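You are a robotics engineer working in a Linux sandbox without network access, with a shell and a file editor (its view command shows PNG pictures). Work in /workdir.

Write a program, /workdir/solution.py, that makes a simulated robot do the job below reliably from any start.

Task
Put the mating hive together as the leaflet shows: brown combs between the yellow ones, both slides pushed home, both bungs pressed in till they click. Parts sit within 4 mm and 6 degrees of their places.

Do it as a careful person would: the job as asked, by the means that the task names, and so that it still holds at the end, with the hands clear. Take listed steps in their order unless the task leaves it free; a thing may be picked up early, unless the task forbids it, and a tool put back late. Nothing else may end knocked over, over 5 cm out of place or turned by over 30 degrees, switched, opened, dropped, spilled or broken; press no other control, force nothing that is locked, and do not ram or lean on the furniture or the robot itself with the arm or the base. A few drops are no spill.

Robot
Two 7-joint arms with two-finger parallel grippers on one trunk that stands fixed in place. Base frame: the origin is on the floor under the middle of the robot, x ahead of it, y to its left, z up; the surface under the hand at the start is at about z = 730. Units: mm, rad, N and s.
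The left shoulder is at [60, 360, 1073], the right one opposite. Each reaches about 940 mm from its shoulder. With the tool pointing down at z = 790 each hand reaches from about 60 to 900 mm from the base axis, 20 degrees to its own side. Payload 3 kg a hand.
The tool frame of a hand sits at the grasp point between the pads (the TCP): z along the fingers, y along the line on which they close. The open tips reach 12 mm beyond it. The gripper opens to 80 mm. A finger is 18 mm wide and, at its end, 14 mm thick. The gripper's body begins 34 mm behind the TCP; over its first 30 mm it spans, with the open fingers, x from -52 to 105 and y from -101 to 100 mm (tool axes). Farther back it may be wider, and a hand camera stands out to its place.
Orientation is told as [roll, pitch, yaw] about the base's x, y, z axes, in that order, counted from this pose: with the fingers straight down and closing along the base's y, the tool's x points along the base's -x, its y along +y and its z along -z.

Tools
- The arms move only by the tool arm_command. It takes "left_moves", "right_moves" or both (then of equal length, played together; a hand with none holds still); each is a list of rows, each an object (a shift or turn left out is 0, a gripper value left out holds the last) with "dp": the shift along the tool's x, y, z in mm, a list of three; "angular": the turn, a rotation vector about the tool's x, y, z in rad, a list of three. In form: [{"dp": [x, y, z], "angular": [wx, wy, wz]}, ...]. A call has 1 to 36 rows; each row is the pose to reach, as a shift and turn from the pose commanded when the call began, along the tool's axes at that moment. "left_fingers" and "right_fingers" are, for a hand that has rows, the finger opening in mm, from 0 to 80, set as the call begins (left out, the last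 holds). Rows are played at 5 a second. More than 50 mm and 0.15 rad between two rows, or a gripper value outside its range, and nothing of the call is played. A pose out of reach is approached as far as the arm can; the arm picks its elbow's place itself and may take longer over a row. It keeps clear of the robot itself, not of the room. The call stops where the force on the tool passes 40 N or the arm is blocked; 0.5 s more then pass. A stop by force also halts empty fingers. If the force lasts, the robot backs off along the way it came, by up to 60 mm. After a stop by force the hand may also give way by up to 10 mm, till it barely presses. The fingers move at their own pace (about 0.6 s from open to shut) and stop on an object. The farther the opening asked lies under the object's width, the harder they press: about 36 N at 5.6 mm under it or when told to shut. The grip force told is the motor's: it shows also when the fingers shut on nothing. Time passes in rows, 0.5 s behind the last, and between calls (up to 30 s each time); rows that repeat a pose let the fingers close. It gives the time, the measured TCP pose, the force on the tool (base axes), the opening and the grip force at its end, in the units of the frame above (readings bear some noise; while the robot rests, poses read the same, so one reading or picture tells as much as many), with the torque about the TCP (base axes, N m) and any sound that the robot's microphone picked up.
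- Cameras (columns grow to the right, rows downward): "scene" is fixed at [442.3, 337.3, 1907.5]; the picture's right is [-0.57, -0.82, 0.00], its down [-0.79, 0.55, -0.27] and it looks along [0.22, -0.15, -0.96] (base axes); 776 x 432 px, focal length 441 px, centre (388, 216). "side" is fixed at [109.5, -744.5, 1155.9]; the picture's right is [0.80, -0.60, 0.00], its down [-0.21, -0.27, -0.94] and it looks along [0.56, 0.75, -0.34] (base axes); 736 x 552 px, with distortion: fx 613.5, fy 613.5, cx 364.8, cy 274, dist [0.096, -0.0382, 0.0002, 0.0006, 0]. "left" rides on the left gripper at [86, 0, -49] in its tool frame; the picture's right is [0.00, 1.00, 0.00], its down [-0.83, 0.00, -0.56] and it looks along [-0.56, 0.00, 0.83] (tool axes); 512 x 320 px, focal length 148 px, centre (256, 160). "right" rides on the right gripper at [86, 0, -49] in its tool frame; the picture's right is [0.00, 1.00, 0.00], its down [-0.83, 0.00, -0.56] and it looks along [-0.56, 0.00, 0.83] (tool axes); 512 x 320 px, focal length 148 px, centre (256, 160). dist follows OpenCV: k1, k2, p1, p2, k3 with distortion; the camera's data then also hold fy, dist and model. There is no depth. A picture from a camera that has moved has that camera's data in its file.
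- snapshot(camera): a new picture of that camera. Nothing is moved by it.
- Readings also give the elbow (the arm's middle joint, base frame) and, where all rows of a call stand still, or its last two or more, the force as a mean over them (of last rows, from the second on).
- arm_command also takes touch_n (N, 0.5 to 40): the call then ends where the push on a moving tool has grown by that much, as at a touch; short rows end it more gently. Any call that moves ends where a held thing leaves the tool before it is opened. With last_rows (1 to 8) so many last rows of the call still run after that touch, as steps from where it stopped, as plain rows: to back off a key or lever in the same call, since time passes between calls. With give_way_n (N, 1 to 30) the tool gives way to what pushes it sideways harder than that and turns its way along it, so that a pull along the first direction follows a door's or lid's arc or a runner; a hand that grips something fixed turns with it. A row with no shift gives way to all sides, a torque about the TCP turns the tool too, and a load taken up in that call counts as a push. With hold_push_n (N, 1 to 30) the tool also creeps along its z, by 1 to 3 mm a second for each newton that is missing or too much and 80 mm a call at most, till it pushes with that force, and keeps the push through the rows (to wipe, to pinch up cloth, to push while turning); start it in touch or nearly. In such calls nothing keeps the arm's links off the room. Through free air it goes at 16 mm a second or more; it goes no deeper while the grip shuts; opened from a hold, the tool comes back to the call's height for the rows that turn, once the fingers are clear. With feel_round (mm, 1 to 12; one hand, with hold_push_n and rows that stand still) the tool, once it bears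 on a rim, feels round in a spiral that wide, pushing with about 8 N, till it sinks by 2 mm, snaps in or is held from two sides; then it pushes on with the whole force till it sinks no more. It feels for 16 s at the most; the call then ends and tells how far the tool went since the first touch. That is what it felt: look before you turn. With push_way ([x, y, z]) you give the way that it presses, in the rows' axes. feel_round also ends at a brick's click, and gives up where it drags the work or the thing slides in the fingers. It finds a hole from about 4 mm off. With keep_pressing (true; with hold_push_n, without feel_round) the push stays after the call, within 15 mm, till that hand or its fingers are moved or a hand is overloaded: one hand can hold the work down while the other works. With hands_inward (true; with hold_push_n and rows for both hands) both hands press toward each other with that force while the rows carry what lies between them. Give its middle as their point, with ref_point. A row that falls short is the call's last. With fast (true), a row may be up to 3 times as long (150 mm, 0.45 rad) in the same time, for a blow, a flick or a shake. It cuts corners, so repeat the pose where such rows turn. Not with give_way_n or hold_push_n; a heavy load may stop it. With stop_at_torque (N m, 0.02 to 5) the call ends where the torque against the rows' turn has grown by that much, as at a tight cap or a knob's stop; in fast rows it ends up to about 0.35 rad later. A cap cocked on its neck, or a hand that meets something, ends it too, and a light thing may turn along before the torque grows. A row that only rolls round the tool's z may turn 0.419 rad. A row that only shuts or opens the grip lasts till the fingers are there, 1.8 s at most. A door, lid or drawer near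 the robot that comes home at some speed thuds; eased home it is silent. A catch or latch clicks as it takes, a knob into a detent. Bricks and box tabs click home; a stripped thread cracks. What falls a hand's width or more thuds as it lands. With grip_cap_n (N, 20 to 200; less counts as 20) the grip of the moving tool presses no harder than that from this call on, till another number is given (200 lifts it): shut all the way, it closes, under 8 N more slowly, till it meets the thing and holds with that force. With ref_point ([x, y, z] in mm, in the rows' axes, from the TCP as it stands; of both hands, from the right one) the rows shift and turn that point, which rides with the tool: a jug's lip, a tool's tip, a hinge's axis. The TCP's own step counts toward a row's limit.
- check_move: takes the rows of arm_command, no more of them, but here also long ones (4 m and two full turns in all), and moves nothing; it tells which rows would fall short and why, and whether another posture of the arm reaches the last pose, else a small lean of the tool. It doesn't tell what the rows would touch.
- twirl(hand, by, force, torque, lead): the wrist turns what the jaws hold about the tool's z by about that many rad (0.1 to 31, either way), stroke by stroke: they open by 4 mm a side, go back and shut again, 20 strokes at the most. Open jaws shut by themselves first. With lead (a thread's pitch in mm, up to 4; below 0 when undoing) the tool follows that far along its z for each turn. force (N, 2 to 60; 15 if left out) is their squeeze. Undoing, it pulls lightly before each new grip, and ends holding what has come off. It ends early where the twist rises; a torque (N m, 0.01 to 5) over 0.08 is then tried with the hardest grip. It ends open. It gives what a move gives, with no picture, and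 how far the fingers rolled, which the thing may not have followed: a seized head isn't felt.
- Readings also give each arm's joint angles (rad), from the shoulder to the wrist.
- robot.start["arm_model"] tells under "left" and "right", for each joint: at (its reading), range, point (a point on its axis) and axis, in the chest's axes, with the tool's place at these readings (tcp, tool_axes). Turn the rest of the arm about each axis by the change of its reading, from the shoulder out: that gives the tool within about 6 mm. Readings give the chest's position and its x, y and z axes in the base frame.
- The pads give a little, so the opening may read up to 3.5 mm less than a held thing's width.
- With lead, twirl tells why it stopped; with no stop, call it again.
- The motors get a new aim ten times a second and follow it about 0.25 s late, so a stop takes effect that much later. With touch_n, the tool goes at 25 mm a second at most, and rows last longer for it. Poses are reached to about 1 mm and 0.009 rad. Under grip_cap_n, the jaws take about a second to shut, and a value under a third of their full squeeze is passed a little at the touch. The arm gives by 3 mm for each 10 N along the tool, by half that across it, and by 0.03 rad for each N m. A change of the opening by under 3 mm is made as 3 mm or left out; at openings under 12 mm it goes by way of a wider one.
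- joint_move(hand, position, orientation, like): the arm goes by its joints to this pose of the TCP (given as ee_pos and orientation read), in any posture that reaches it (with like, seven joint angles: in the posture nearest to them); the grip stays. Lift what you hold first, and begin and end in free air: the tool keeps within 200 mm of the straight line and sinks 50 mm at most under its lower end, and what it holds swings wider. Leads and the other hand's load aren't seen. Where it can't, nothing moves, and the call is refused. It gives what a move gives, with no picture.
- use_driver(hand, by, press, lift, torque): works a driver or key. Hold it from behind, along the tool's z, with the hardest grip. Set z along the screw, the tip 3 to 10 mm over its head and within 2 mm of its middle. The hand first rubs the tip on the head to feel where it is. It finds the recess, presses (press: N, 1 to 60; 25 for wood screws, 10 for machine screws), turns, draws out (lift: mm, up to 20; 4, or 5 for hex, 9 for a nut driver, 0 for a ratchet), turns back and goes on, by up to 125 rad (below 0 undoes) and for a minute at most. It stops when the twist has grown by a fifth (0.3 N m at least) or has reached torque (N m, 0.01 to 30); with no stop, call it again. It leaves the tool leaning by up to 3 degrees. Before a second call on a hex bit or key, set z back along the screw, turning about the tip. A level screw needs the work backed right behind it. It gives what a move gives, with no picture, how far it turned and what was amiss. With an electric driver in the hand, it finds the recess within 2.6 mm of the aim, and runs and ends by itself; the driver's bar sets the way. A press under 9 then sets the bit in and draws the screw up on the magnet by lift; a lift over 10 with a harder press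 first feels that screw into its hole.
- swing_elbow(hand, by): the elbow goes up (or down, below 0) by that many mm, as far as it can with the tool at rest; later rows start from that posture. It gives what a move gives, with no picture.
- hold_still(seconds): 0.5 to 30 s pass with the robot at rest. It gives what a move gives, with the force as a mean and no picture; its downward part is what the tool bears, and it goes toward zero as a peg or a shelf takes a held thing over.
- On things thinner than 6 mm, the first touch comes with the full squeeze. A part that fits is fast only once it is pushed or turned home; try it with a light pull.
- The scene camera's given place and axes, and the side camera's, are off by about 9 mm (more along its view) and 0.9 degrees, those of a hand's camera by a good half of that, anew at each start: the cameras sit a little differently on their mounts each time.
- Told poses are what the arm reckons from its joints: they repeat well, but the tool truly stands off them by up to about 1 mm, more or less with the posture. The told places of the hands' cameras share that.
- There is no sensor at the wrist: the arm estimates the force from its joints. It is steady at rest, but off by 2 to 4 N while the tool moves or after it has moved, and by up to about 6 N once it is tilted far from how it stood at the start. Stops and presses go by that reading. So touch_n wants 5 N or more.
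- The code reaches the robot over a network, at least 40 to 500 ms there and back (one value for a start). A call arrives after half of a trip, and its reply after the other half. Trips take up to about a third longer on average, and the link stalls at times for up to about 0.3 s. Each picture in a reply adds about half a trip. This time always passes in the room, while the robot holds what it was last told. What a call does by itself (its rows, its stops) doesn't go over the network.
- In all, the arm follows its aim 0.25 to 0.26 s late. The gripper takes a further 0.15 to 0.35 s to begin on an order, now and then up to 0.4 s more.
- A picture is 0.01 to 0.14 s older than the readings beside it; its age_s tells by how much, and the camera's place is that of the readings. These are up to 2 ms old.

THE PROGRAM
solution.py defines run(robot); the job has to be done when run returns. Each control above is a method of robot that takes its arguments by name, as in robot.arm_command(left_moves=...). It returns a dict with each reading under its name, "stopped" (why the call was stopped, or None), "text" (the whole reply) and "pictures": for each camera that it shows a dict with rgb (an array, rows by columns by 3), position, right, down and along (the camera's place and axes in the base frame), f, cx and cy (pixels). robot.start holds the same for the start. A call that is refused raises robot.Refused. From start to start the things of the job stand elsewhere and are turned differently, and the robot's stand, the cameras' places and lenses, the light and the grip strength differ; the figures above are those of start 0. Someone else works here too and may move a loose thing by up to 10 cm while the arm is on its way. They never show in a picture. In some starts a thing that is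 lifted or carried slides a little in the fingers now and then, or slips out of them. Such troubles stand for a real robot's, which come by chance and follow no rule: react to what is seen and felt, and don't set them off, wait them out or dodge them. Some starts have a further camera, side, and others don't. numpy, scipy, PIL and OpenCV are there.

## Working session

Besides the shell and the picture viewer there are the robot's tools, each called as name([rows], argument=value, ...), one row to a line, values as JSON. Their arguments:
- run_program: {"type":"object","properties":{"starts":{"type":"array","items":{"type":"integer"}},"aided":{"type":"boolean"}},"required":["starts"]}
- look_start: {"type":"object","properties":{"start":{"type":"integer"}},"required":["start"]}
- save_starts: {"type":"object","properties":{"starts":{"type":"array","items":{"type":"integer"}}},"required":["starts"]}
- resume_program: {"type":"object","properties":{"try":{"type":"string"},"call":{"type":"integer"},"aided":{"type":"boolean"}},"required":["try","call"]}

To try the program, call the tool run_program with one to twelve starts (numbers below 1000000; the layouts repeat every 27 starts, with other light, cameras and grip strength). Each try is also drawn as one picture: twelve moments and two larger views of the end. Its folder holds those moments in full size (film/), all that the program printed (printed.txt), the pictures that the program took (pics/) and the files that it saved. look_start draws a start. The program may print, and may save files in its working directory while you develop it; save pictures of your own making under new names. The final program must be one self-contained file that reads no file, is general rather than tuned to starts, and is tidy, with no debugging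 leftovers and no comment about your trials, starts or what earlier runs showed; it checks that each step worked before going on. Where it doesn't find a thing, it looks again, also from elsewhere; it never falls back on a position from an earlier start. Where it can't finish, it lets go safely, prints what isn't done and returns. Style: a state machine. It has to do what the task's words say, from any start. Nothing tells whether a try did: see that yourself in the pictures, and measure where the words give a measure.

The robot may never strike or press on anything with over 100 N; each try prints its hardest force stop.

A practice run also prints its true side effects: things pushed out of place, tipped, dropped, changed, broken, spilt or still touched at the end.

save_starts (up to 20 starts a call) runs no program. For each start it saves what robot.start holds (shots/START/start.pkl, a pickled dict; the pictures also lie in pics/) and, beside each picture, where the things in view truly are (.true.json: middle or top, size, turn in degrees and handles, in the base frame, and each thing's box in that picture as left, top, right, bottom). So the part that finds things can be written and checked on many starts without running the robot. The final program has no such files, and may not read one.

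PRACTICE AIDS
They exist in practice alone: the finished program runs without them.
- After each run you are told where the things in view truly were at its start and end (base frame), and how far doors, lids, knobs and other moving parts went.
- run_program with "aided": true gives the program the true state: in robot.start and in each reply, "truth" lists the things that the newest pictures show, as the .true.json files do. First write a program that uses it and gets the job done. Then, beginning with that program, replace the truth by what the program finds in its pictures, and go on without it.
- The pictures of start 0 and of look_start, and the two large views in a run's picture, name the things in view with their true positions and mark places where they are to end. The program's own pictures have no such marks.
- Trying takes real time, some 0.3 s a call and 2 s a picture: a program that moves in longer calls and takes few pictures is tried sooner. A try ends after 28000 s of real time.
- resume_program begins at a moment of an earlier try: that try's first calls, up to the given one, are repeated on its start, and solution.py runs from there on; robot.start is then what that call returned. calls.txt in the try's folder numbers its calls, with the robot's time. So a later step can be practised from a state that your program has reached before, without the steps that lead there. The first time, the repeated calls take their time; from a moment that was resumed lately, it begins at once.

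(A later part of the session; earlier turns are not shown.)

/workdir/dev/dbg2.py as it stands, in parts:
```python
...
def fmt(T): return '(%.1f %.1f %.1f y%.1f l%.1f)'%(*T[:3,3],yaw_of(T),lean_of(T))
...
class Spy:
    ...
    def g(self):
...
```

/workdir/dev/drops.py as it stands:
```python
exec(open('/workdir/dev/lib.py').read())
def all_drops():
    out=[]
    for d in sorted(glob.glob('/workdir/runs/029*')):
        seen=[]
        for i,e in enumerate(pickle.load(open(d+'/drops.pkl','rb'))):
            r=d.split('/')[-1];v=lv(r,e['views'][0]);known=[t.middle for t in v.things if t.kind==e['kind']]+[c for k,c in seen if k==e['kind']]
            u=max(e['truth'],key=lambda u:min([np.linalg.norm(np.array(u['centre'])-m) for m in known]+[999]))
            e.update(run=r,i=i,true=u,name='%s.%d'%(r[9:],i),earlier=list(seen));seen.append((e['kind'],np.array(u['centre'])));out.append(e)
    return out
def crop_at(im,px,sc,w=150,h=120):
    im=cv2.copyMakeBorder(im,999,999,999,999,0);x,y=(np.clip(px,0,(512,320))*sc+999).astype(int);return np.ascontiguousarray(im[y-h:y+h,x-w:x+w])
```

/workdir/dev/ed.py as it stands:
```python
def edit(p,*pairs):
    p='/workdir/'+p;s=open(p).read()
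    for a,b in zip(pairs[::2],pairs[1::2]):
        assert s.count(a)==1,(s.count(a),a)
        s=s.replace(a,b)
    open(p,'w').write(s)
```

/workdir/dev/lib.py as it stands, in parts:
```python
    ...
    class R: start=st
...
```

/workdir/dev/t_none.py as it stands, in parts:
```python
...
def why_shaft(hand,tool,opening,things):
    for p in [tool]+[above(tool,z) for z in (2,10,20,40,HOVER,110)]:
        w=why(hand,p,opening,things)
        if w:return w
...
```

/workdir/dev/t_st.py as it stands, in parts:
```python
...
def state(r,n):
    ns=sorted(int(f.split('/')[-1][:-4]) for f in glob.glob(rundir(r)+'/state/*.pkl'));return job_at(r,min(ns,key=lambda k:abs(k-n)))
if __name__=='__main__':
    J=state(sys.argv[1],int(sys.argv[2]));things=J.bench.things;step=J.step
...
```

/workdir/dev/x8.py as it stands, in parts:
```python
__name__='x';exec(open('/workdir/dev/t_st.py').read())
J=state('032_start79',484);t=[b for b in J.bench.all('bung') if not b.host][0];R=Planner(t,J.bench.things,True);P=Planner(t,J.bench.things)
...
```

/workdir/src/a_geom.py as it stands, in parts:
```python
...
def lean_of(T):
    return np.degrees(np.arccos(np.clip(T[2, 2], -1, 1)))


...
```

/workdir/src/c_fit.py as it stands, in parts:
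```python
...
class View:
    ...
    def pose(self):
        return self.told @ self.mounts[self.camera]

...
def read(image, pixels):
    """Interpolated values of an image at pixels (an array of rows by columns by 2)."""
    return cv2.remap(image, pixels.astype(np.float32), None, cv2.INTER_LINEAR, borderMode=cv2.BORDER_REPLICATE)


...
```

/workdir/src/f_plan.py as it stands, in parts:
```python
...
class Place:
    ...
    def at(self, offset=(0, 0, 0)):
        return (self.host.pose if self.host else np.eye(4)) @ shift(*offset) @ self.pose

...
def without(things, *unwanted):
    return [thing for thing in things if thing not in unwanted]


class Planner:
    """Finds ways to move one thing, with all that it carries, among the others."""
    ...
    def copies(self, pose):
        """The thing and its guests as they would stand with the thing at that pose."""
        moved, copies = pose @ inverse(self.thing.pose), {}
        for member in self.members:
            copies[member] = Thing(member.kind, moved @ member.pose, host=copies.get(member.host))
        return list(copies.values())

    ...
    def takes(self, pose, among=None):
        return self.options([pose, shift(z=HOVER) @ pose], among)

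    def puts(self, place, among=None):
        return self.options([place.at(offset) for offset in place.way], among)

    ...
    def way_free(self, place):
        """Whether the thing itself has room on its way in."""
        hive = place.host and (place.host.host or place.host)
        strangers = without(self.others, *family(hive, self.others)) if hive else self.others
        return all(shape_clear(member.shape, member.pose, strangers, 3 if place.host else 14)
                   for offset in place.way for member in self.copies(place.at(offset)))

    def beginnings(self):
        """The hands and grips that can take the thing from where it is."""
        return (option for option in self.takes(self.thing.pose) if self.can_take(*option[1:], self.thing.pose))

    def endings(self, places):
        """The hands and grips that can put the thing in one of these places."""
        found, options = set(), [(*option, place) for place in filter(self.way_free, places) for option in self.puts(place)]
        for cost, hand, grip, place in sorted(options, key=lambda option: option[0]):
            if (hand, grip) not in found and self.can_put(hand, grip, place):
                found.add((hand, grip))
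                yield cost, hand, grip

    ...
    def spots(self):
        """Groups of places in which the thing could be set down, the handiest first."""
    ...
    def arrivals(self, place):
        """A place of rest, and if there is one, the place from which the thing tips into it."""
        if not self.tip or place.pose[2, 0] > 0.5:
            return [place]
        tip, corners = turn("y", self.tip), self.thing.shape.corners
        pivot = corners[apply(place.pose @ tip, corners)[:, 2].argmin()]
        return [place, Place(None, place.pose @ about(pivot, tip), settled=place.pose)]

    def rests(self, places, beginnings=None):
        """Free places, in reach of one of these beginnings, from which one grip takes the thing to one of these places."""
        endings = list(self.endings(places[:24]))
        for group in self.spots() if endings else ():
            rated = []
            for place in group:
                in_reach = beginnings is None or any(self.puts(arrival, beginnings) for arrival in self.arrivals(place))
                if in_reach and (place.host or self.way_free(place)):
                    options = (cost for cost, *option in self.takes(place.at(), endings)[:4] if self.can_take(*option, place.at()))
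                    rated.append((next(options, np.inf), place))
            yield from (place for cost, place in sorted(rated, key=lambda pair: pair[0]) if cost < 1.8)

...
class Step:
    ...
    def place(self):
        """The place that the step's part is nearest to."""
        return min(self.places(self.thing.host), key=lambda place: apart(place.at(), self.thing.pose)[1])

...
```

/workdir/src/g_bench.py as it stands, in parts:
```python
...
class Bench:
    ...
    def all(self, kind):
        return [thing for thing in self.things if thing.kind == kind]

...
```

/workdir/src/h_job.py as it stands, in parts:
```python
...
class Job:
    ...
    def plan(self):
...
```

```bash
cd /workdir && export OMP_NUM_THREADS=1 && python dev/t_st.py 032_start79 484 2>&1 | cut -c1-900; dev/lg 032_start79 455 70 | cut -c1-200
```

```text
== bung (622.4 -400.6 746.1 y-26.0 l92.3) [ 612. -398.  746.] x-axis [  0.  -0. -10.] y [ -2. -10.   0.] z [-10.   2.  -0.] False
[('block', array([ 653., -221.]))]
  takes Counter()
  takes Counter({None: 6, 'arm': 1})
  begin [('r', 33.6, 12, 105), ('r', 33.6, 27, 120), ('r', 33.6, 12, 105), ('r', 33.6, 27, 120), ('r', 33.6, 2, 90), ('r', 33.6, 2, 90)]
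  rests 36 Counter()
   endings [('l', 33.6, 0), ('l', 33.6, 0), ('l', 33.6, 0), ('l', 33.6, 0), ('l', 33.6, 0), ('r', 33.6, 0), ('r', 33.6, 0), ('r', 33.6, 0), ('r', 33.6, 0), ('l', 33.6, 0), ('r', 33.6, 0), ('r', 33.6, 0), ('l', 33.6, 14), ('l', 33.6, 14), ('r', 33.6, 14), ('l', 33.6, 14), ('l', 33.6, 14), ('l', 33.6, 14), ('r', 33.6, 42), ('l', 33.6, 42), ('l', 33.6, 42), ('l', 33.6, 42), ('l', 33.6, 42), ('l', 33.6, 42), ('r', 33.6, 14), ('r', 33.6, 14), ('r', 33.6, 14), ('r', 33.6, 14), ('l', 33.6, 14), ('r', 33.6, 14), ('l', 33.6, 28), ('l', 33.6, 28), ('l', 33.6, 28), ('l', 33.6, 28), ('l', 33.6, 28), ('r', 33.6, 28), ('l', 33.6, 14), ('r', 33.6, 14), ('r', 33.6, 28), ('r', 33.6, 28), ('l', 33.6, 28), ('r', 33.6, 28), ('r', 33.6, 28), ('r', 33.6, 28), ('r', 33.6, 42), ('r', 33.6, 42), ('r', 33.6, 42), ('r', 33.6, 42), ('l', 33.6, 42), ('r', 33.6, 42), ('r', 33.6, 48), ('l', 33.6, 48), ('l', 33.6, 48),
   mid 60 Counter()
CARRY [bung 2] #457 764s cpu67
     #458 766s r 8r  [619.3, -460.7, 776.6] F[-1.5, 2.1, -1.5] op31.6  
     #459 769s r 24r  [644.5, -374.2, 901.3] F[0.6, 0.5, -0.4] op0.0 [heard: thud, stopped in row 10 (right hand): the held thing left the tool; the commanded pose is now the measured one] 
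bung 2: the right arm stopped: stopped in row 10 (right hand): the held thing left the tool; the commanded pose is now the measured one
RECOVER [bung 2] #459 769s cpu67
   TRUE [(bung, [612.0, -399.0, 747.0], 82.0, 91), (bung, [734.0, 70.0, 866.0], -37.0, 0)]
     #461 770s r 4r {fingers: 0.0} [644.5, -373.9, 901.7] F[0.4, 0.2, 0.3] op0.0  
     #462 772s r 4r {fingers: 30.0} [644.5, -373.9, 901.7] F[0.3, 0.4, 0.3] op30.0  
     #463 774s r 4r {fingers: 38.0} [644.5, -373.9, 901.7] F[0.4, 0.2, 0.0] op38.0  
     #464 776s r 9r  [645.5, -372.8, 978.6] F[0.0, 0.3, -1.7] op38.0  
SEARCH [bung 2] #464 776s cpu67
   fallen v[467, 470, 473, 475] bung (622.4 -400.4 745.9 y-14.9 l93.3) m0.63 w0.54 p0.46 err[-0.6  0.7 -1.8] yaw-14/87 tilt93 True
   fallen v[478, 480, 482, 484] bung (622.4 -400.6 746.1 y-26.0 l92.3) m0.63 w0.57 p0.81 err[-0.5  0.9 -1.4] yaw-25/87 tilt93 True
   miss floor out 0.0 aside 0.0 deg 0.0 True
   miss gate out -0.0 aside 0.0 deg 0.0 True
   miss grid out -0.0 aside 0.0 deg 0.0 True
   miss feeder out 0.0 aside 0.0 deg 0.0 True
   miss comb out 0.0 aside 0.0 deg 0.0 True
   miss comb out -0.0 aside 0.0 deg 0.0 True
   miss comb out 0.0 aside 0.0 deg 0.0 True
   miss foundation out 0.0 aside 0.0 deg 0.0 True
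   miss foundation out 0.0 aside 0.0 deg 0.0 True
   miss crown out 0.0 aside 1.8 deg 0.1 True
   miss bung out 0.0 aside 0.0 deg 0.1 True
   found bung (622.4 -400.6 746.1 y-26.0 l92.3) m0.63 w0.57 err[-0.5  0.9 -1.4] yaw-25/87 tilt93
CHOOSE [bung 2] #484 828s cpu85
PLAN [bung 2] #484 828s cpu85
bung 2: no way to do it
RECOVER [bung 2] #484 828s cpu162
   TRUE [(bung, [612.0, -399.0, 747.0], 87.0, 93), (bung, [734.0, 70.0, 866.0], -37.0, 0)]
     #486 860s r 8r  [631.0, -402.7, 875.7] F[0.0, 2.3, -1.4] op79.6  
SEARCH [bung 2] #486 860s cpu162
   see v[502, 500] roof m0.78 w0.74 n1177 g2.3 d[0.  0.4 0. ] 0.0deg err[-0.   1.8 -0.4] yaw-156/-157 tilt0
   see v[504, 489] body m0.70 w0.67 n798 g1.6 d[-0.4  0.2  0. ] 0.1deg err[0.4 0.4 0.5] yaw-91/-91 tilt0
   see v[489, 502] rack m0.67 w0.62 n1054 g1.9 d[ 0.  -0.4  0. ] 0.1deg err[-0.1  0.6  0.3] yaw-108/-108 tilt0
   see v[508, 506] block m0.64 w0.61 n599 g2.0 d[0.4 1.7 0. ] 0.7deg err[-0.1  1.1 -0.1] yaw99/-80 tilt0
   see v[497, 489] leaflet m0.73 w0.56 n569 g2.3 d[-0.3  0.1  0. ] 0.1deg 
   see v[500, 491] bung m0.60 w0.51 n64 g2.1 d[-0.2 -0.2  0.5] 4.7deg err[-0.7  0.8 -0.9] yaw-18/87 tilt93
   miss floor out 0.0 aside 0.0 deg 0.0 True
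   miss gate out -0.0 aside 0.0 deg 0.0 True
   miss grid out -0.0 aside 0.0 deg 0.0 True
   miss feeder out 0.0 aside 0.0 deg 0.0 True
   miss comb out 0.0 aside 0.0 deg 0.0 True
   miss comb out -0.0 aside 0.0 deg 0.0 True
   miss comb out 0.0 aside 0.0 deg 0.0 True
   miss foundation out 0.0 aside 0.0 deg 0.0 True
   miss foundation out 0.0 aside 0.0 deg 0.0 True
   miss crown out 0.0 aside 1.8 deg 0.1 True
   miss bung out 0.0 aside 0.0 deg 0.1 True
CHOOSE [bung 2] #509 912s cpu164
PLAN [bung 2] #509 912s cpu164
bung 2: no way to do it
RECOVER [bung 2] #509 912s cpu264
   TRUE [(bung, [612.0, -399.0, 747.0], 87.0, 93), (bung, [734.0, 70.0, 866.0], -37.0, 0)]
CHOOSE [bung 2] #510 912s cpu264
PLAN [bung 2] #510 912s cpu264
bung 2: no way to do it
FINISH [bung 2] #510 912s cpu362
Not done: bung 2
Not done: roof
```

```bash
cd /workdir && export OMP_NUM_THREADS=1 && cat > /tmp/a.py <<'E'
exec(open('/workdir/dev/t_st.py').read().split("if __name__=='__main__'")[0])
import time
J=state('032_start79',484);things=J.bench.things;step=J.step
t=sorted(without(J.bench.all(step.kind),*(s.thing for s in J.steps)),key=lambda p:(bool(p.host),p.rests))[0]
places=step.places(J.bench.all(step.host)[0]);P=Planner(t,things);R=Planner(t,things,True)
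B=list(R.beginnings())
print([(h,g.pose[:3,3],g.pose[:3,2].round(2)*10) for c,h,g in B])
t0=time.time();rests=list(itertools.islice(P.rests(places),36));print(time.time()-t0,[fmt(r.at()) for r in rests])
arr=[p for r in rests for p in R.arrivals(r)]
t0=time.time();E=list(R.endings(arr[:24]));print(time.time()-t0,len(E),Counter((h,int(round(180-lean_of(g.pose)))) for c,h,g in E))
for k,group in enumerate(itertools.islice(R.spots(),3)):
    for pl in group:
        if lean_of(pl.at())<45: continue
        tk=R.takes(pl.at(),E)
        print(k,fmt(pl.at()),pl.at()[:3,2]*10,len(R.puts(pl,B)),R.way_free(pl),[(round(c,1),h[0],int(round(180-lean_of(g.pose))),why_shaft(h,pl.at()@g.pose,g.opening,R.others+R.copies(pl.at()))) for c,h,g in tk[:6]])
E
python /tmp/a.py | cut -c1-700; grep -n "def resting" -A12 src/*.py
```

```text
[('right', array([-3.,  0.,  6.]), array([10.,  0.,  3.])), ('right', array([-3.,  0.,  6.]), array([9., 0., 5.])), ('right', array([-3.,  0.,  6.]), array([10.,  0.,  3.])), ('right', array([-3.,  0.,  6.]), array([9., 0., 5.])), ('right', array([-3.,  0.,  7.]), array([10.,  0.,  0.])), ('right', array([-3.,  0.,  7.]), array([10.,  0.,  0.]))]
4.385875701904297 ['(590.0 0.0 730.0 y90.0 l0.0)', '(590.0 0.0 730.0 y120.0 l0.0)', '(590.0 0.0 730.0 y150.0 l0.0)', '(590.0 0.0 730.0 y180.0 l0.0)', '(590.0 0.0 730.0 y-150.0 l0.0)', '(590.0 0.0 730.0 y-60.0 l0.0)', '(590.0 -40.0 730.0 y90.0 l0.0)', '(590.0 -40.0 730.0 y120.0 l0.0)', '(590.0 -40.0 730.0 y150.0 l0.0)', '(590.0 -40.0 730.0 y180.0 l0.0)', '(590.0 -40.0 730.0 y-60.0 l0.0)', '(590.0 40.0 730.0 y90.0 l0.0)', '(590.0 40.0 730.0 y120.0 l0.0)', '(590.0 40.0 730.0 y150.0 l0.0)', '(590.0 40.0 730.0 y180.0 l0.0)', '(590.0 40.0 730.0 y-60.0 l0.0)', '(590.0 -80.0 730.0 y90.0 l0.0)', '(590.0 -80.0 730.0 y120.0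 l0.0)', '(590.0 -80.0 730.0 y150.0 l0.0)', '(590.0 -80.0 730.0 y180.0 l0.0)', '
3.7821412086486816 113 Counter({('right', 15): 21, ('left', 15): 20, ('right', 28): 18, ('left', 28): 17, ('left', 0): 7, ('right', 0): 6, ('right', 42): 6, ('left', 42): 6, ('right', 48): 6, ('left', 48): 6})
0 (578.8 0.0 746.8 y0.0 l90.0) [10.  0.  0.] 4 True []
0 (580.3 -5.6 746.8 y30.0 l90.0) [9. 5. 0.] 2 True []
0 (584.4 -9.7 746.8 y60.0 l90.0) [5. 9. 0.] 2 True []
0 (590.0 -11.2 746.8 y90.0 l90.0) [ 0. 10.  0.] 5 True []
0 (595.6 -9.7 746.8 y120.0 l90.0) [-5.  9.  0.] 6 True []
0 (599.7 -5.6 746.8 y150.0 l90.0) [-9.  5.  0.] 6 True []
0 (601.2 -0.0 746.8 y180.0 l90.0) [-10.   0.   0.] 6 True []
0 (599.7 5.6 746.8 y-150.0 l90.0) [-9. -5.  0.] 6 True []
0 (595.6 9.7 746.8 y-120.0 l90.0) [-5. -9.  0.] 3 True []
0 (590.0 11.2 746.8 y-90.0 l90.0) [ -0. -10.   0.] 3 True []
0 (584.4 9.7 746.8 y-60.0 l90.0) [ 5. -9.  0.] 4 True []
0 (580.3 5.6 746.8 y-30.0 l90.0) [ 9. -5.  0.] 5 True []
1 (578.8 -40.0 746.8 y0.0 l90.0) [10.  0.  0.] 4 True []
1 (580.3 -45.6 746.8 y30.0 l90.0) [9. 5. 0.] 2 True []
1 (584.4 -49.7 746.8 y60.0 l90.0) [5. 9. 0.] 2 True []
1 (590.0 -51.2 746.8 y90.0 l90.0) [ 0. 10.  0.] 5 True []
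1 (595.6 -49.7 746.8 y120.0 l90.0) [-5.  9.  0.] 6 True []
1 (599.7 -45.6 746.8 y150.0 l90.0) [-9.  5.  0.] 6 True []
1 (601.2 -40.0 746.8 y180.0 l90.0) [-10.   0.   0.] 6 True []
1 (599.7 -34.4 746.8 y-150.0 l90.0) [-9. -5.  0.] 6 True []
1 (595.6 -30.3 746.8 y-120.0 l90.0) [-5. -9.  0.] 3 True []
1 (590.0 -28.8 746.8 y-90.0 l90.0) [ -0. -10.   0.] 3 True []
1 (584.4 -30.3 746.8 y-60.0 l90.0) [ 5. -9.  0.] 4 True []
1 (580.3 -34.4 746.8 y-30.0 l90.0) [ 9. -5.  0.] 5 True []
2 (578.8 40.0 746.8 y0.0 l90.0) [10.  0.  0.] 6 True []
2 (580.3 34.4 746.8 y30.0 l90.0) [9. 5. 0.] 4 True []
2 (584.4 30.3 746.8 y60.0 l90.0) [5. 9. 0.] 2 True []
2 (590.0 28.8 746.8 y90.0 l90.0) [ 0. 10.  0.] 5 True []
2 (595.6 30.3 746.8 y120.0 l90.0) [-5.  9.  0.] 6 True []
2 (599.7 34.4 746.8 y150.0 l90.0) [-9.  5.  0.] 6 True []
2 (601.2 40.0 746.8 y180.0 l90.0) [-10.   0.   0.] 6 True []
2 (599.7 45.6 746.8 y-150.0 l90.0) [-9. -5.  0.] 6 True []
2 (595.6 49.7 746.8 y-120.0 l90.0) [-5. -9.  0.] 3 True []
2 (590.0 51.2 746.8 y-90.0 l90.0) [ -0. -10.   0.] 3 True []
2 (584.4 49.7 746.8 y-60.0 l90.0) [ 5. -9.  0.] 4 True []
2 (580.3 45.6 746.8 y-30.0 l90.0) [ 9. -5.  0.] 5 True []
src/d_find.py:16:def resting(kind, attitude, height=0.0):
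src/d_find.py-17-    """The pose of a part in that attitude, its middle over the origin and its lowest corner at that height."""
src/d_find.py-18-    shape = SHAPES[kind]
src/d_find.py-19-    pose = attitude @ shift(*-shape.middle)
src/d_find.py-20-    return shift(z=height - apply(pose, shape.corners)[:, 2].min()) @ pose
src/d_find.py-21-
src/d_find.py-22-
src/d_find.py-23-def about(point, rotation):
src/d_find.py-24-    return shift(*point) @ rotation @ shift(*-np.asarray(point, float))
src/d_find.py-25-
src/d_find.py-26-
src/d_find.py-27-def loose(thing):
src/d_find.py-28-    """The prior for a thing that may have shifted on what it stands on."""
```

```bash
cd /workdir && export OMP_NUM_THREADS=1 && cat dev/ed.py; cat dev/t_resc.py; cat src/d_hunt.py
```

```text
def edit(p,*pairs):
    p='/workdir/'+p;s=open(p).read()
    for a,b in zip(pairs[::2],pairs[1::2]):
        assert s.count(a)==1,(s.count(a),a)
        s=s.replace(a,b)
    open(p,'w').write(s)
# offline: plan the way back from each dropped pose
exec(open('/workdir/dev/drops.py').read())
np.set_printoptions(precision=0,suppress=True,linewidth=200)
good=pickle.load(open('/workdir/dev/good.pkl','rb'));part=int(sys.argv[1]);only=sys.argv[2].split(',') if len(sys.argv)>2 else None
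def chain(t,things,places):
    out=[]
    for _ in range(5):
        m=Planner(t,things).find(places) or Planner(t,things).make_room(places)
        if m is None: return out+['NONE(%d)'%(len(list(Planner(t,things,True).beginnings())) if t.kind in RESCUES else -1)]
        if m.thing is not t: out.append("room "+m.thing.kind);m.thing.pose=m.place.at();m.thing.host=m.place.host;continue
        out.append('%s w%.0f t%.0f>%.0f l%.0f'%(m.hand[0],m.grip.width,180-lean_of(t.pose@m.grip.pose),180-lean_of(m.place.at()@m.grip.pose),lean_of(m.place.at())))
        if m.place in places: return out+['DONE']
        t.pose=m.place.at() if m.place.host else m.place.settled;t.host=m.place.host
    return out+['LOOP']
if __name__=='__main__':
  for n,e in enumerate([e for e in all_drops() if e['name'] in good and (not only or e['kind'] in only or e['name'] in only)]):
    if n%2!=part: continue
    things=[t for t in lv(e['run'],e['views'][0]).things if t.kind!='floor'];t=Thing(e['kind'],good[e['name']]);things.append(t)
    if t.kind=='bung': t.pose=min((t.pose@turn('z',a) for a in range(0,360,2)),key=lambda p:p[2,0])
    step=next(s for s in leaflet() if s.kind==t.kind);host=next(u for u in things if u.kind==step.host)
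    t0=time.time();c=chain(t,things,step.places(host))
    print(e['name'].ljust(5),e['kind'][:5].ljust(5),np.array(e['true']['centre']),e['true']['tilt'],'%.0fs'%(time.time()-t0),' | '.join(c),flush=True)


class Hunt:
    """Searches for a fallen thing, however it lies, by the colours and edges that the known things don't explain."""

    def __init__(self, kind, views, known):
        self.kind, self.shape, self.views, self.known = kind, SHAPES[kind], views, known
        self.random = np.random.default_rng(0)
        self.skin = self.random.permutation(len(self.shape.skin))[:70]
        self.rims = self.random.permutation(np.flatnonzero(np.prod(self.shape.edge_sides, 1).sum(1) < 0.85))[:70]
        grids = [np.stack(np.meshgrid(*(np.arange(0, n, 2.0) for n in view.size)), -1) for view in views]
        casts = [[a.reshape(grid.shape[:2]) for a in view.cast(known, grid.reshape(-1, 2))[:2]] for view, grid in zip(views, grids)]
        self.reaches, colours = zip(*casts)
        self.stains = self._stains(colours)
        self.lines = [self._lines(view, *cast) for view, cast in zip(views, casts)]

    def _stains(self, colours):
        """How much likelier each pixel's colour is on the fallen thing than on what should be there."""
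        pitch = np.array([0.1, 0.025, 0.05]) * (2 if self.kind in ("gate", "grid", "roof") else 1)
        cells = [(colour, *np.clip(cv2.blur(view.logs, (3, 3))[::2, ::2] / pitch + 16.5, 0, 31).astype(int).transpose(2, 0, 1))
                 for view, colour in zip(self.views, colours)]
        tally = np.zeros((len(COLOURS), 32, 32, 32))
        for cell in cells:
            np.add.at(tally, cell, 1)
        usual = gaussian_filter(tally, (0, 1, 1, 1)) / (tally.sum((1, 2, 3), keepdims=True) + 1)
        grid, own = (np.moveaxis(np.indices((32, 32, 32)), 0, -1) - 16) * pitch, 0
        for k, (name, (mean, spread)) in enumerate(PAINTS.items()):
            misses = ((grid - mean) / spread) ** 2
            usual[k] *= np.exp(-misses[..., 1:].sum(-1) / 4)
            own = own + (name in LOOKS[self.kind]) * np.exp(-misses.sum(-1) / 2) * (pitch / spread).prod() / 16
        evidence = (own - usual - 1e-6) / (own + usual + 1e-5)
        evidence[ROBOT] = 0
        return [evidence[cell] for cell in cells]

    def _lines(self, view, reach, colour):
        """The edges that aren't those of known things: complex numbers whose angle is twice the edge's."""
        slopes = [cv2.Sobel(view.logs * np.float32([1, 2.5, 1.5]), -1, dx, 1 - dx) / 8 for dx in (1, 0)]
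        lines = -((slopes[0] + 1j * slopes[1]) ** 2).sum(2)
        lines /= abs(lines) + 0.03 ** 2
        lines = gaussian_filter(lines, 1.3)[::2, ::2]
        known = sum(cv2.morphologyEx(np.float32(layer), cv2.MORPH_GRADIENT, np.ones((3, 3))) for layer in (colour, np.log(reach) * 8))
        if self.kind == "bung":  # It has no long straight edges.
            lines *= 1.5 * np.clip(1.05 - abs(gaussian_filter(lines, 4)) / (gaussian_filter(abs(lines), 4) + 1e-3), 0, 0.67)
        return lines * np.where(known > 0.9, 0.2, 1) * (colour != ROBOT)

    def _shown(self, points):
        """For each view: the points' pixels, their cells in its maps, the ways to it, and how much each counts."""
        for view, reach in zip(self.views, self.reaches):
            pixels, inside = view.project(points)
            cells = tuple(np.moveaxis((pixels[..., ::-1] * inside[..., None] / 2 + 0.5).astype(int), -1, 0))
            way = view.pose[:3, 3] - points
            distance = np.sqrt(np.einsum("...i,...i", way, way))
            yield pixels, cells, way / distance[..., None], (inside & (distance < reach[cells] + 3)) * 250 / np.maximum(distance, 250)

    def _score(self, middles, turns, edges=1.0):
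        shape, axes = self.shape, turns.as_matrix().transpose(0, 2, 1)
        skin, normals = (shape.skin[self.skin] - shape.middle) @ axes + middles[:, None], shape.skin_normals[self.skin] @ axes
        score = -np.maximum(TABLE - skin[..., 2].min(1), 0) / 40
        for stains, (_, cells, ways, weight) in zip(self.stains, self._shown(skin)):
            score += (stains[cells] * weight * np.maximum(np.einsum("...i,...i", ways, normals), 0)).mean(1) * (0.3 if self.kind == "bung" else 1)
        if edges:
            rims = (shape.edge_points[self.rims] - shape.middle) @ axes + middles[:, None]
            ahead = rims + shape.edge_ways[self.rims] @ axes
            sides = [shape.edge_sides[self.rims, k] @ axes for k in (0, 1)]
            for view, lines, (pixels, cells, ways, weight) in zip(self.views, self.lines, self._shown(rims)):
                along = (view.project(ahead)[0] - pixels) @ [1, -1j]
                facing = np.maximum(*(np.einsum("...i,...i", ways, side) for side in sides)) > 0
                score += edges * (((lines[cells] * along ** 2).real / (abs(along) ** 2 + 0.01) - 0.08) * weight * facing).mean(1)
        return score

    def poses(self, last, radius, likely, count=1600):
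        """The poses round the last known one that explain the most, by a random search that narrows down."""
        shape, random = self.shape, self.random
        points = np.r_[last[:2, 3], TABLE + 80] + random.uniform(-1, 1, (200000, 3)) * (radius, radius, 80)
        points = points[points[:, 0] > MAP_X[0] + 30]
        maps = [gaussian_filter(abs(lines), 2) * 3 + stains * 0.3 if self.kind == "bung" else stains for lines, stains in zip(self.lines, self.stains)]
        promise = sum(layer[cells] * weight for layer, (_, cells, _, weight) in zip(maps, self._shown(points)))
        middles = random.permutation(points[np.argsort(-promise)[:int(count * shape.radius / 10)]])[:count]
        quats = Rotation.from_matrix(last[:3, :3]).as_quat() + random.normal(size=(count, 4)) * np.geomspace(0.1, 10, count)[:, None]
        for k, pose in enumerate(likely):
            middles[k::12] = apply(pose, shape.middle) + random.normal(size=middles[k::12].shape) * 12
            quats[k::12] = Rotation.from_matrix(pose[:3, :3]).as_quat() + random.normal(size=quats[k::12].shape) * 0.08
        turns = Rotation.from_quat(quats)
        for stage, spread in enumerate((1.0, 0.6, 0.35, 0.2, 0.1)):
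            edges = stage / 2 + (self.kind == "bung")
            scores = self._score(middles, turns, edges)
            for _ in range(12 + 14 * stage):
                steps = random.normal(size=(len(scores), 6)) * spread * random.random((len(scores), 1))
                trial = middles + steps[:, :3] * shape.radius / 3, Rotation.from_rotvec(steps[:, 3:] / 2) * turns
                tried = self._score(*trial, edges)
                better = (tried > scores)[:, None]
                middles, scores = np.where(better, trial[0], middles), np.maximum(scores, tried)
                turns = Rotation.from_quat(np.where(better, trial[1].as_quat(), turns.as_quat()))
            keep, quats = [], turns.as_quat()
            for k in np.argsort(-scores):  # The best ones go on, but only a few at each spot and none twice.
                near = np.linalg.norm(middles[keep] - middles[k], axis=1) < shape.radius / 2
                if near.sum() < len(scores) / 8 and not (near & (abs(quats[keep] @ quats[k]) > 0.99)).any():
                    keep.append(k)
            keep = keep[:len(scores) // 2]
            middles, turns = middles[keep], turns[keep]
        return [frame(middle, axes) @ shift(*-shape.middle) for middle, axes in zip(middles, turns.as_matrix())]

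    def _merit(self, pose):
        return self._score(apply(pose, [self.shape.middle]), Rotation.from_matrix(pose[None, :3, :3]))[0]

    def rated(self, pose):
        """A candidate that is fitted from that pose, after how well its edges and paints hold, less what it overlaps."""
        thing = Thing(self.kind, pose)
        fit({thing: stiffness(pose, 8, 10)}, nearest_views(self.views, thing, 5), self.known + [thing], (7, 4, 2))
        thing.paint = self._merit(thing.pose)
        overlap = -min(gap(self.shape, thing.pose, other.shape, other.pose, 0) for other in self.known)
        newness = max(thing.paint + 0.2, 0.01) ** (1.0 if self.kind == "bung" else 0.3)
        return (thing.match + thing.weakest) * newness * thing.seen ** 0.15 * 0.95 ** max(overlap - 3, 0), thing

    def _gaps(self, pose):
        """How much else than plain green shows where a queen grid at that pose has its top band."""
        band = apply(pose, list(itertools.product([0], range(-36, 37, 3), (87, 90, 93))))
        total, weights = 4.5, 10
        for view, lines, (pixels, cells, ways, weight) in zip(self.views, self.lines, self._shown(band)):
            hues, weight = read(view.logs, pixels[None])[0, :, 1:] - PAINTS["green"][0][1:], weight * (ways @ pose[:3, 0]) ** 2
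            total, weights = total + (np.linalg.norm(hues, axis=1) + 0.3 * abs(lines[cells])) @ weight, weights + weight.sum()
        return total / weights - 0.015 * pose[2, 2]

    def find(self, last, radius, likely=()):
        """The best candidate within that radius of the last known pose."""
        pool = [self.rated(pose) for pose in self.poses(last, radius, likely)[:40]]
        for count in (4, 2, 1):
            pool.sort(key=lambda entry: -entry[0])
            for _, thing in pool[:count]:
                turned = [thing.pose @ about(self.shape.middle, frame([0, 0, 0], axes)) for axes in Rotation.create_group("O").as_matrix()]
                jolted = [thing.pose @ about(self.shape.middle, twist(self.random.normal(size=6) * (4, 4, 4, 0.1, 0.1, 0.1))) for _ in range(4)]
                pool += map(self.rated, sorted(turned, key=self._merit)[-8:] + jolted)
        thing = max(pool, key=lambda entry: entry[0])[1]
        if self.kind == "grid":  # Its outline is all but square.
            turned = [thing.pose @ about(self.shape.middle, turn("x", angle)) for angle in (0, 90, 180, 270)]
            thing = self.rated(min(turned, key=self._gaps))[1]
        elif self.kind == "bung":  # It is round, so its x axis can be taken to point downward.
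            thing.pose = min((thing.pose @ turn("z", angle) for angle in range(0, 360, 2)), key=lambda pose: pose[2, 0])
        thing.rests = stands_on_bench(thing.pose)
        return thing
```

```bash
cd /workdir && export OMP_NUM_THREADS=1 && python - <<'E'
exec(open('dev/ed.py').read())
edit('src/f_plan.py',"self.takes(place.at(), endings)[:4] if","self.takes(place.at(), endings)[:12] if")
E
cat > /tmp/a.py <<'E'
exec(open('/workdir/dev/t_st.py').read().split("if __name__=='__main__'")[0])
import time
for r,n in eval(sys.argv[1]):
    J=state(r,n);t0=time.time()
    try: st=J.plan();m=J.move;print(r,st,type(m).__name__,m.thing.kind,m.hand,fmt(m.thing.pose),time.time()-t0)
    except Exception as e: print(r,repr(e),time.time()-t0)
E
cp /tmp/a.py dev/t_pl.py; python dev/t_pl.py "[('032_start79',484)]" & python dev/t_st.py 031_start20 291 | cut -c1-400;  python dev/t_st.py 030_start16 214 | cut -c1-400;  python dev/t_st.py 030_start19 185 | cut -c1-400; wait
```

```text
032_start79 State.APPROACH Transfer bung right (622.4 -400.6 746.1 y-26.0 l92.3) 7.528979539871216
== bung (804.7 -248.6 730.0 y-0.1 l0.0) [ 805. -249.  741.] x-axis [10. -0.  0.] y [ 0. 10.  0.] z [-0. -0. 10.] True
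[('roof', array([ 946., -361.])), ('block', array([ 717., -241.])), ('grid', array([790., -73.])), ('gate', array([ 726., -204.])), ('feeder', array([ 789., -107.]))]
  takes Counter({'finger-block': 24, 'palm-body': 10})
  takes Counter({'finger-block': 31, 'palm-body': 10})
  begin []
  rests 36 Counter()
   endings [('l', 33.6, 0), ('l', 33.6, 0), ('l', 33.6, 0), ('l', 33.6, 0), ('l', 33.6, 0), ('l', 33.6, 0), ('r', 33.6, 42), ('r', 33.6, 48), ('l', 33.6, 0), ('l', 33.6, 0), ('r', 33.6, 42), ('r', 33.6, 48), ('l', 33.6, 0), ('l', 33.6, 0), ('r', 33.6, 42), ('r', 33.6, 48), ('l', 33.6, 0), ('r', 33.6, 42), ('r', 33.6, 48), ('l', 33.6, 0), ('r', 33.6, 42), ('r', 33.6, 48), ('r', 33.6, 42), ('r', 33.
   mid 60 Counter()
== feeder (585.2 -70.3 752.1 y31.5 l89.7) [555. -31. 752.] x-axis [ 0.  0. 10.] y [ 8.  6. -1.] z [-6.  8.  0.] False
[('body', array([742.,   9.])), ('floor', array([720.,  -7.])), ('comb', array([613., 186.])), ('block', array([ 651., -205.])), ('grid', array([735., -70.]))]
  takes Counter()
  takes Counter({'finger-feeder': 3})
  begin []
  rests 28 Counter()
   endings [('l', 8, 0), ('l', 8, 0), ('r', 8, 0), ('r', 8, 0), ('l', 46.2, 44), ('l', 46.2, 45), ('r', 46.2, 44), ('r', 46.2, 45), ('l', 8, 7), ('r', 8, 7), ('l', 8, 7), ('r', 8, 7), ('l', 8, 7), ('r', 8, 7), ('l', 8, 7), ('r', 8, 7), ('l', 8, 35), ('r', 8, 35), ('r', 8, 36), ('l', 8, 36), ('l', 8, 16), ('r', 8, 16), ('l', 8, 16), ('r', 8, 16), ('r', 46.2, 29), ('r', 46.2, 30), ('l', 46.2, 29), (
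   mid 52 Counter()
== feeder (758.5 -250.5 765.6 y-5.0 l87.6) [ 757. -201.  768.] x-axis [ 3. -0.  9.] y [ 9.  0. -3.] z [-0. 10.  0.] False
[('roof', array([ 950., -300.])), ('body', array([730.,  28.])), ('floor', array([710.,  10.])), ('block', array([ 654., -198.])), ('grid', array([730., -51.])), ('bung', array([ 590., -316.]))]
  takes Counter()
  takes Counter()
  begin []
  rests 18 Counter()
   endings [('l', 8, 0), ('l', 8, 0), ('r', 8, 0), ('r', 8, 0), ('r', 8, 35), ('r', 8, 36), ('l', 46.2, 44), ('l', 46.2, 45), ('r', 46.2, 44), ('r', 46.2, 45), ('l', 8, 7), ('l', 8, 7), ('r', 8, 7), ('r', 8, 7), ('l', 8, 7), ('l', 8, 7), ('r', 8, 7), ('r', 8, 7), ('l', 8, 35), ('l', 8, 36), ('r', 8, 35), ('r', 8, 36), ('l', 8, 16), ('l', 8, 16), ('r', 8, 16), ('r', 8, 16), ('l', 8, 16), ('l', 8, 1
   mid 20 Counter()
```

```bash
cd /workdir && awk '/\[crown board\]/{f=1} /\[bung 1\]/{f=0} f' runs/032_start79/log.txt | grep -v "miss [fgc][lareo][otiemu]" | cut -c1-190 | head -120
```

```text
PLAN [crown board] #315 545s cpu57
   plan crown left (843.7 435.1 730.0 y-96.6 l0.0) -> (729.7 -8.8 854.9 y-91.4 l0.0) grip [ 0.  0. 23.] tilt 10
APPROACH [crown board] #315 545s cpu57
     #316 552s r 19r {'right_fingers': 80.0} [489.5, -400.2, 1059.6] F[1.2, 2.2, -1.3] op80.0  
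     #317 557s l 20r {'left_fingers': 78.0} [843.2, 434.4, 822.3] F[1.7, -1.2, 0.4] op80.0  
   see v[318, 319] crown m0.72 w0.64 n363 g0.8 d[ 1.3 -0.7 -0. ] 0.1deg err[ 1.  -0.6  0. ] yaw-96/-97 tilt0
GRIP [crown board] #319 557s cpu57
     #320 559s l 6r  [845.0, 434.3, 780.0] F[-0.4, -1.9, 2.8] op80.0  
   see v[321] crown m0.66 w0.57 n311 g0.6 d[ 0.8 -0.  -0. ] 0.0deg err[ 1.8 -0.6  0. ] yaw-96/-97 tilt0
     #322 562s l 13r {'touch_n': 9} [846.1, 433.8, 753.0] F[-0.3, -2.9, 1.6] op80.0  
     #323 564s l 4r {'left_fingers': 0.0} [846.0, 433.8, 753.1] F[0.0, -2.3, 1.7] op55.6  
CARRY [crown board] #323 564s cpu57
     #324 566s l 8r  [845.6, 433.8, 774.9] F[-1.3, -1.6, -0.6] op55.6  
     #325 572s l 27r  [729.9, -9.1, 898.6] F[-0.9, -0.5, 0.2] op55.6  
INSERT [crown board] #325 572s cpu57
   see v[326, 327] crown(held) m0.70 w0.61 n321 g0.5 d[ 1.6  0.  -0.6] 0.3deg err[-0.1 -0.  -0.2] yaw-91/-91 tilt0
   see v[326, 327] body m0.69 w0.60 n253 g0.9 d[ 1.4 -0.9  0.1] 0.2deg err[ 0.6 -0.   0.5] yaw-91/-91 tilt0
     #328 574s l 7r {'touch_n': 9} [733.9, -9.3, 885.5] F[0.4, -2.4, -0.7] op55.6  
     #329 575s l 2r {'touch_n': 9} [733.2, -9.9, 885.1] F[-0.2, 0.2, 0.0] op55.6  
   see v[330, 331] crown(held) m0.60 w0.55 n331 g0.5 d[ 0. -0.  0.] 0.0deg err[0.2 0.2 0.3] yaw-91/-91 tilt0
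   see v[330, 331] body m0.71 w0.63 n225 g0.7 d[-0.1  0.1 -0. ] 0.1deg err[0.5 0.  0.5] yaw-91/-91 tilt0
     #332 578s l 7r {'touch_n': 8} [733.4, -10.1, 880.1] F[-0.4, -1.6, 1.4] op55.6  
   see v[333, 334] crown(held) m0.62 w0.56 n333 g0.5 d[0. 0. 0.] 0.0deg err[0.5 0.  0.3] yaw-91/-91 tilt0
   see v[333, 334] body m0.71 w0.66 n218 g0.7 d[-0.2  0.1 -0. ] 0.0deg err[0.3 0.1 0.5] yaw-91/-91 tilt0
     #335 580s l 7r {'touch_n': 7} [733.3, -9.4, 876.8] F[-0.8, -2.2, 6.1] op56.0  
RELEASE [crown board] #335 580s cpu58
     #336 582s l 4r {'left_fingers': 78.0} [732.9, -9.7, 877.0] F[-0.2, -2.1, 2.1] op78.0  
     #337 584s l 7r  [732.7, -9.9, 921.8] F[-0.3, 0.1, -0.7] op78.0  
CHECK [crown board] #337 584s cpu58
   see v[338, 339] body m0.71 w0.66 n269 g0.8 d[-0.6 -0.2 -0. ] 0.2deg err[ 0.7 -0.1  0.5] yaw-91/-91 tilt0
   see v[338, 339] crown m0.61 w0.49 n382 g0.5 d[ 1.3 -2.4  0.9] 1.2deg err[ 0.1  0.1 -0.1] yaw-90/-90 tilt0
     #340 586s l 7r  [732.7, -9.3, 971.7] F[-0.7, -1.5, -0.6] op78.0  
   see v[341, 342] body m0.70 w0.66 n447 g0.8 d[-0.   0.2  0. ] 0.0deg err[0.7 0.1 0.5] yaw-91/-91 tilt0
   see v[341, 342] crown m0.71 w0.68 n795 g0.6 d[ 0.4 -0.6  0.1] 0.4deg err[ 0.4 -0.3  0. ] yaw-89/-90 tilt0
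crown board: it isn't home
RECOVER [crown board] #342 586s cpu59
   TRUE [('crown', [732.0, -12.0, 868.0], -90.0, 0)]
CHOOSE [crown board] #343 586s cpu59
PLAN [crown board] #343 586s cpu59
   plan crown right (732.4 -12.2 855.0 y-90.0 l0.1) -> (730.3 -9.6 855.0 y-91.4 l0.0) grip [ 0.  0. 21.] tilt 0
APPROACH [crown board] #343 586s cpu59
     #344 592s l 20r {'left_fingers': 80.0} [488.2, 399.1, 1058.7] F[1.2, -0.4, 0.8] op78.0  
     #345 596s r 20r {'right_fingers': 40.0} [733.6, -12.5, 946.4] F[0.5, 1.4, 1.4] op40.0  
   see v[346, 347] body m0.66 w0.55 n118 g1.5 d[-0.2 -0.   0. ] 0.1deg err[0.5 0.1 0.5] yaw-91/-91 tilt0
   see v[346, 347] crown m0.79 w0.70 n241 g1.1 d[-0.9  0.7  0. ] 0.2deg err[-0.8  0.4  0. ] yaw-90/-90 tilt0
GRIP [crown board] #347 596s cpu59
     #348 598s r 6r  [731.5, -11.8, 904.4] F[1.1, 0.5, 0.4] op40.0  
   see v[349] body m0.00 w0.50 n0 g0.0 d[-0. -0. -0.] 0.0deg err[0.5 0.1 0.5] yaw-91/-91 tilt0
   see v[349] crown m0.79 w0.65 n170 g0.7 d[ 0.1  0.4 -0. ] 0.1deg err[-0.8  0.8  0. ] yaw-90/-90 tilt0
     #350 602s r 13r {'touch_n': 9} [731.8, -11.7, 876.2] F[0.8, 1.4, -0.8] op40.0  
     #351 604s r 4r {'right_fingers': 0.0} [731.7, -11.7, 876.2] F[0.2, 1.5, -0.6] op15.6  
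CARRY [crown board] #351 604s cpu59
     #352 606s r 8r  [731.6, -12.0, 898.4] F[0.3, 1.4, -2.6] op15.6  
     #353 607s r 2r  [730.1, -10.0, 896.0] F[0.8, 1.9, -1.3] op15.6  
INSERT [crown board] #353 607s cpu59
   see v[354, 355] crown(held) m0.67 w0.59 n212 g0.5 d[ 0.8  1.6 -0.1] 0.3deg err[-1.5  0.8 -0.1] yaw-91/-92 tilt0
   see v[354, 355] body m0.60 w0.53 n115 g3.7 d[0. 0. 0.] 0.0deg err[0.5 0.1 0.5] yaw-91/-91 tilt0
     #356 609s r 6r {'touch_n': 9} [731.4, -9.6, 882.9] F[-0.2, 1.5, -1.5] op15.6  
     #357 610s r 2r {'touch_n': 9} [731.8, -9.5, 883.4] F[0.6, 0.8, -2.4] op15.6  
   see v[358, 359] crown(held) m0.67 w0.60 n215 g0.6 d[ 0.  0. -0.] 0.0deg err[-1.8  0.3  0.3] yaw-91/-91 tilt0
   see v[358, 359] body m0.63 w0.53 n79 g3.8 d[-0. -0.  0.] 0.0deg err[0.5 0.1 0.5] yaw-91/-91 tilt0
     #360 612s r 7r {'touch_n': 8} [731.8, -9.5, 878.1] F[0.0, 2.6, -2.0] op15.6  
   see v[361, 362] crown(held) m0.70 w0.62 n215 g0.5 d[ 0.  0. -0.] 0.0deg err[-1.8  0.3 -0. ] yaw-91/-91 tilt0
   see v[361, 362] body m0.67 w0.54 n95 g3.7 d[0. 0. 0.] 0.0deg err[0.5 0.1 0.5] yaw-91/-91 tilt0
     #363 614s r 6r {'touch_n': 7} [732.1, -9.4, 876.1] F[-2.9, 0.4, 2.0] op15.6  
RELEASE [crown board] #363 614s cpu60
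     #364 616s r 4r {'right_fingers': 40.0} [732.3, -9.2, 875.2] F[-1.5, 0.6, 1.8] op39.6  
     #365 618s r 7r  [732.1, -9.3, 919.8] F[0.3, 0.8, -0.6] op39.6  
CHECK [crown board] #365 618s cpu60
   see v[366, 367] body m0.63 w0.53 n101 g3.7 d[ 0.  0. -0.] 0.0deg err[0.5 0.1 0.5] yaw-91/-91 tilt0
   see v[366, 367] crown m0.60 w0.49 n243 g0.8 d[3.  0.3 0.2] 0.5deg err[-1.5  0.7  0.2] yaw-91/-92 tilt0
     #368 620s r 7r  [733.0, -9.2, 969.5] F[-0.9, 1.6, -1.2] op39.6  
   see v[369, 370] body m0.66 w0.57 n252 g1.8 d[-0.1  0.1  0. ] 0.1deg err[0.4 0.2 0.5] yaw-91/-91 tilt0
   see v[369, 370] crown m0.77 w0.69 n474 g0.9 d[ 0.4  0.1 -0.1] 0.6deg err[-1.2  0.9  0.2] yaw-91/-92 tilt0
crown board: it isn't home
RECOVER [crown board] #370 620s cpu61
   TRUE [('crown', [735.0, -10.0, 868.0], -92.0, 0)]
SEARCH [crown board] #371 620s cpu61
     #372 622s l 2r {'left_fingers': 80.0} [489.3, 399.5, 1059.5] F[0.2, 0.3, 0.3] op78.0  
     #373 626s r 19r {'right_fingers': 80.0} [490.4, -400.4, 1060.7] F[0.3, 1.2, -2.0] op79.6  
     #374 630s l 14r {'left_fingers': 80.0} [640.0, 110.3, 1039.7] F[-0.7, 0.0, 1.2] op78.0  
     #376 633s l 12r {'left_fingers': 80.0} [770.0, 130.1, 1049.4] F[-1.0, -0.9, 0.5] op78.0  
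     #378 637s l 18r {'left_fingers': 80.0} [699.7, 280.5, 1039.7] F[-0.5, -2.1, 1.3] op78.0  
     #380 639s l 9r {'left_fingers': 80.0} [779.5, 430.5, 1049.8] F[0.7, -2.3, 0.7] op78.0  
     #382 642s l 11r {'left_fingers': 80.0} [619.7, 449.7, 1039.8] F[-0.4, -0.4, 0.9] op78.0  
     #384 645s l 11r {'left_fingers': 80.0} [489.6, 400.1, 1059.8] F[1.1, 0.2, 1.1] op78.0  
     #385 648s r 14r {'right_fingers': 80.0} [640.2, -110.0, 1039.7] F[0.5, 1.7, -1.1] op79.6  
     #387 652s r 12r {'right_fingers': 80.0} [770.0, -129.6, 1049.8] F[1.0, 1.5, -1.2] op79.6  
     #389 656s r 18r {'right_fingers': 80.0} [700.0, -279.5, 1039.8] F[-0.6, 0.5, 0.3] op79.6  
     #391 658s r 9r {'right_fingers': 80.0} [779.9, -430.1, 1050.1] F[2.1, 0.6, -1.4] op79.6  
     #393 661s r 12r {'right_fingers': 80.0} [619.9, -450.0, 1039.9] F[-1.0, 1.3, -0.1] op79.6  
     #395 664s r 11r {'right_fingers': 80.0} [490.1, -399.6, 1059.6] F[1.0, -0.1, -1.3] op79.6  
   see v[394, 386] roof m0.76 w0.71 n982 g2.1 d[-0.2  0.  -0. ] 0.0deg err[-0.1  1.4 -0.4] yaw-156/-157 tilt0
   see v[386, 379] body m0.68 w0.48 n641 g1.5 d[-0.2 -0.2 -0. ] 0.1deg err[0.2 0.  0.5] yaw-91/-91 tilt0
   see v[386, 388] rack m0.65 w0.62 n1228 g1.8 d[-0.4  0.5  0. ] 0.2deg err[-0.1  1.   0.2] yaw-107/-108 tilt0
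   see v[375, 377] block m0.69 w0.63 n494 g2.2 d[-0.3  1.2 -0. ] 0.2deg err[-0.5 -0.6 -0.2] yaw98/-80 tilt0
   see v[375, 388] leaflet m0.63 w0.46 n625 g2.4 d[-0.6 -0.6  1. ] 0.1deg 
   see v[386, 375] bung m0.60 w0.53 n59 g2.1 d[ 0. -0. -0.] 0.0deg err[-0.8  0.8  0.2] yaw0/-66 tilt0
   see v[375, 377] bung m0.60 w0.56 n69 g2.2 d[ 0. -0. -0.] 0.0deg err[-1.2  1.1  0.2] yaw0/3 tilt0
CHOOSE [crown board] #395 664s cpu64
PLAN [crown board] #395 664s cpu64
   plan crown right (733.7 -9.2 855.2 y-91.3 l0.4) -> (729.7 -9.7 855.0 y-91.5 l0.0) grip [ 0.  0. 21.] tilt 0
APPROACH [crown board] #395 664s cpu64
     #396 672s r 20r {'right_fingers': 40.0} [732.7, -9.1, 945.7] F[-0.8, 1.6, 1.0] op39.6  
   see v[397, 398] body m0.68 w0.56 n148 g1.3 d[ 0.3  0.  -0. ] 0.0deg err[0.4 0.  0.5] yaw-91/-91 tilt0
   see v[397, 398] crown m0.77 w0.68 n241 g1.1 d[-0.1  0.2  0.1] 0.3deg err[-1.2  1.   0.3] yaw-91/-92 tilt0
GRIP [crown board] #398 672s cpu65
     #399 674s r 6r  [732.8, -8.5, 904.1] F[0.4, 1.7, 0.9] op39.6  
   see v[400] body m0.00 w0.50 n0 g0.0 d[-0.  0.  0.] 0.0deg err[0.4 0.  0.5] yaw-91/-91 tilt0
   see v[400] crown m0.79 w0.70 n170 g0.7 d[-0.   0.2 -0.4] 0.1deg err[-1.2  1.2 -0.1] yaw-91/-92 tilt0
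     #401 678s r 13r {'touch_n': 9} [733.3, -9.1, 875.9] F[0.6, 1.5, -1.1] op39.6  
     #402 680s r 4r {'right_fingers': 0.0} [733.2, -9.1, 876.0] F[-1.2, 1.5, -1.1] op15.6  
CARRY [crown board] #402 680s cpu65
     #403 682s r 8r  [733.2, -9.2, 897.6] F[1.2, 1.1, -2.6] op15.6  
     #404 683s r 2r  [730.4, -10.4, 895.7] F[0.9, 2.4, -2.1] op15.6  
INSERT [crown board] #404 683s cpu65
   see v[405, 406] crown(held) m0.68 w0.61 n211 g0.5 d[ 0.2  1.4 -0.2] 0.2deg err[-0.9  0.7 -0.3] yaw-91/-91 tilt0
   see v[405, 406] body m0.59 w0.52 n115 g3.7 d[ 0.  0. -0.] 0.0deg err[0.4 0.  0.5] yaw-91/-91 tilt0
     #407 685s r 6r {'touch_n': 9} [730.7, -9.6, 882.8] F[-0.8, 1.0, -1.9] op15.6  
     #408 686s r 2r {'touch_n': 9} [730.7, -9.5, 883.0] F[-0.8, 1.0, -1.8] op15.6  
```

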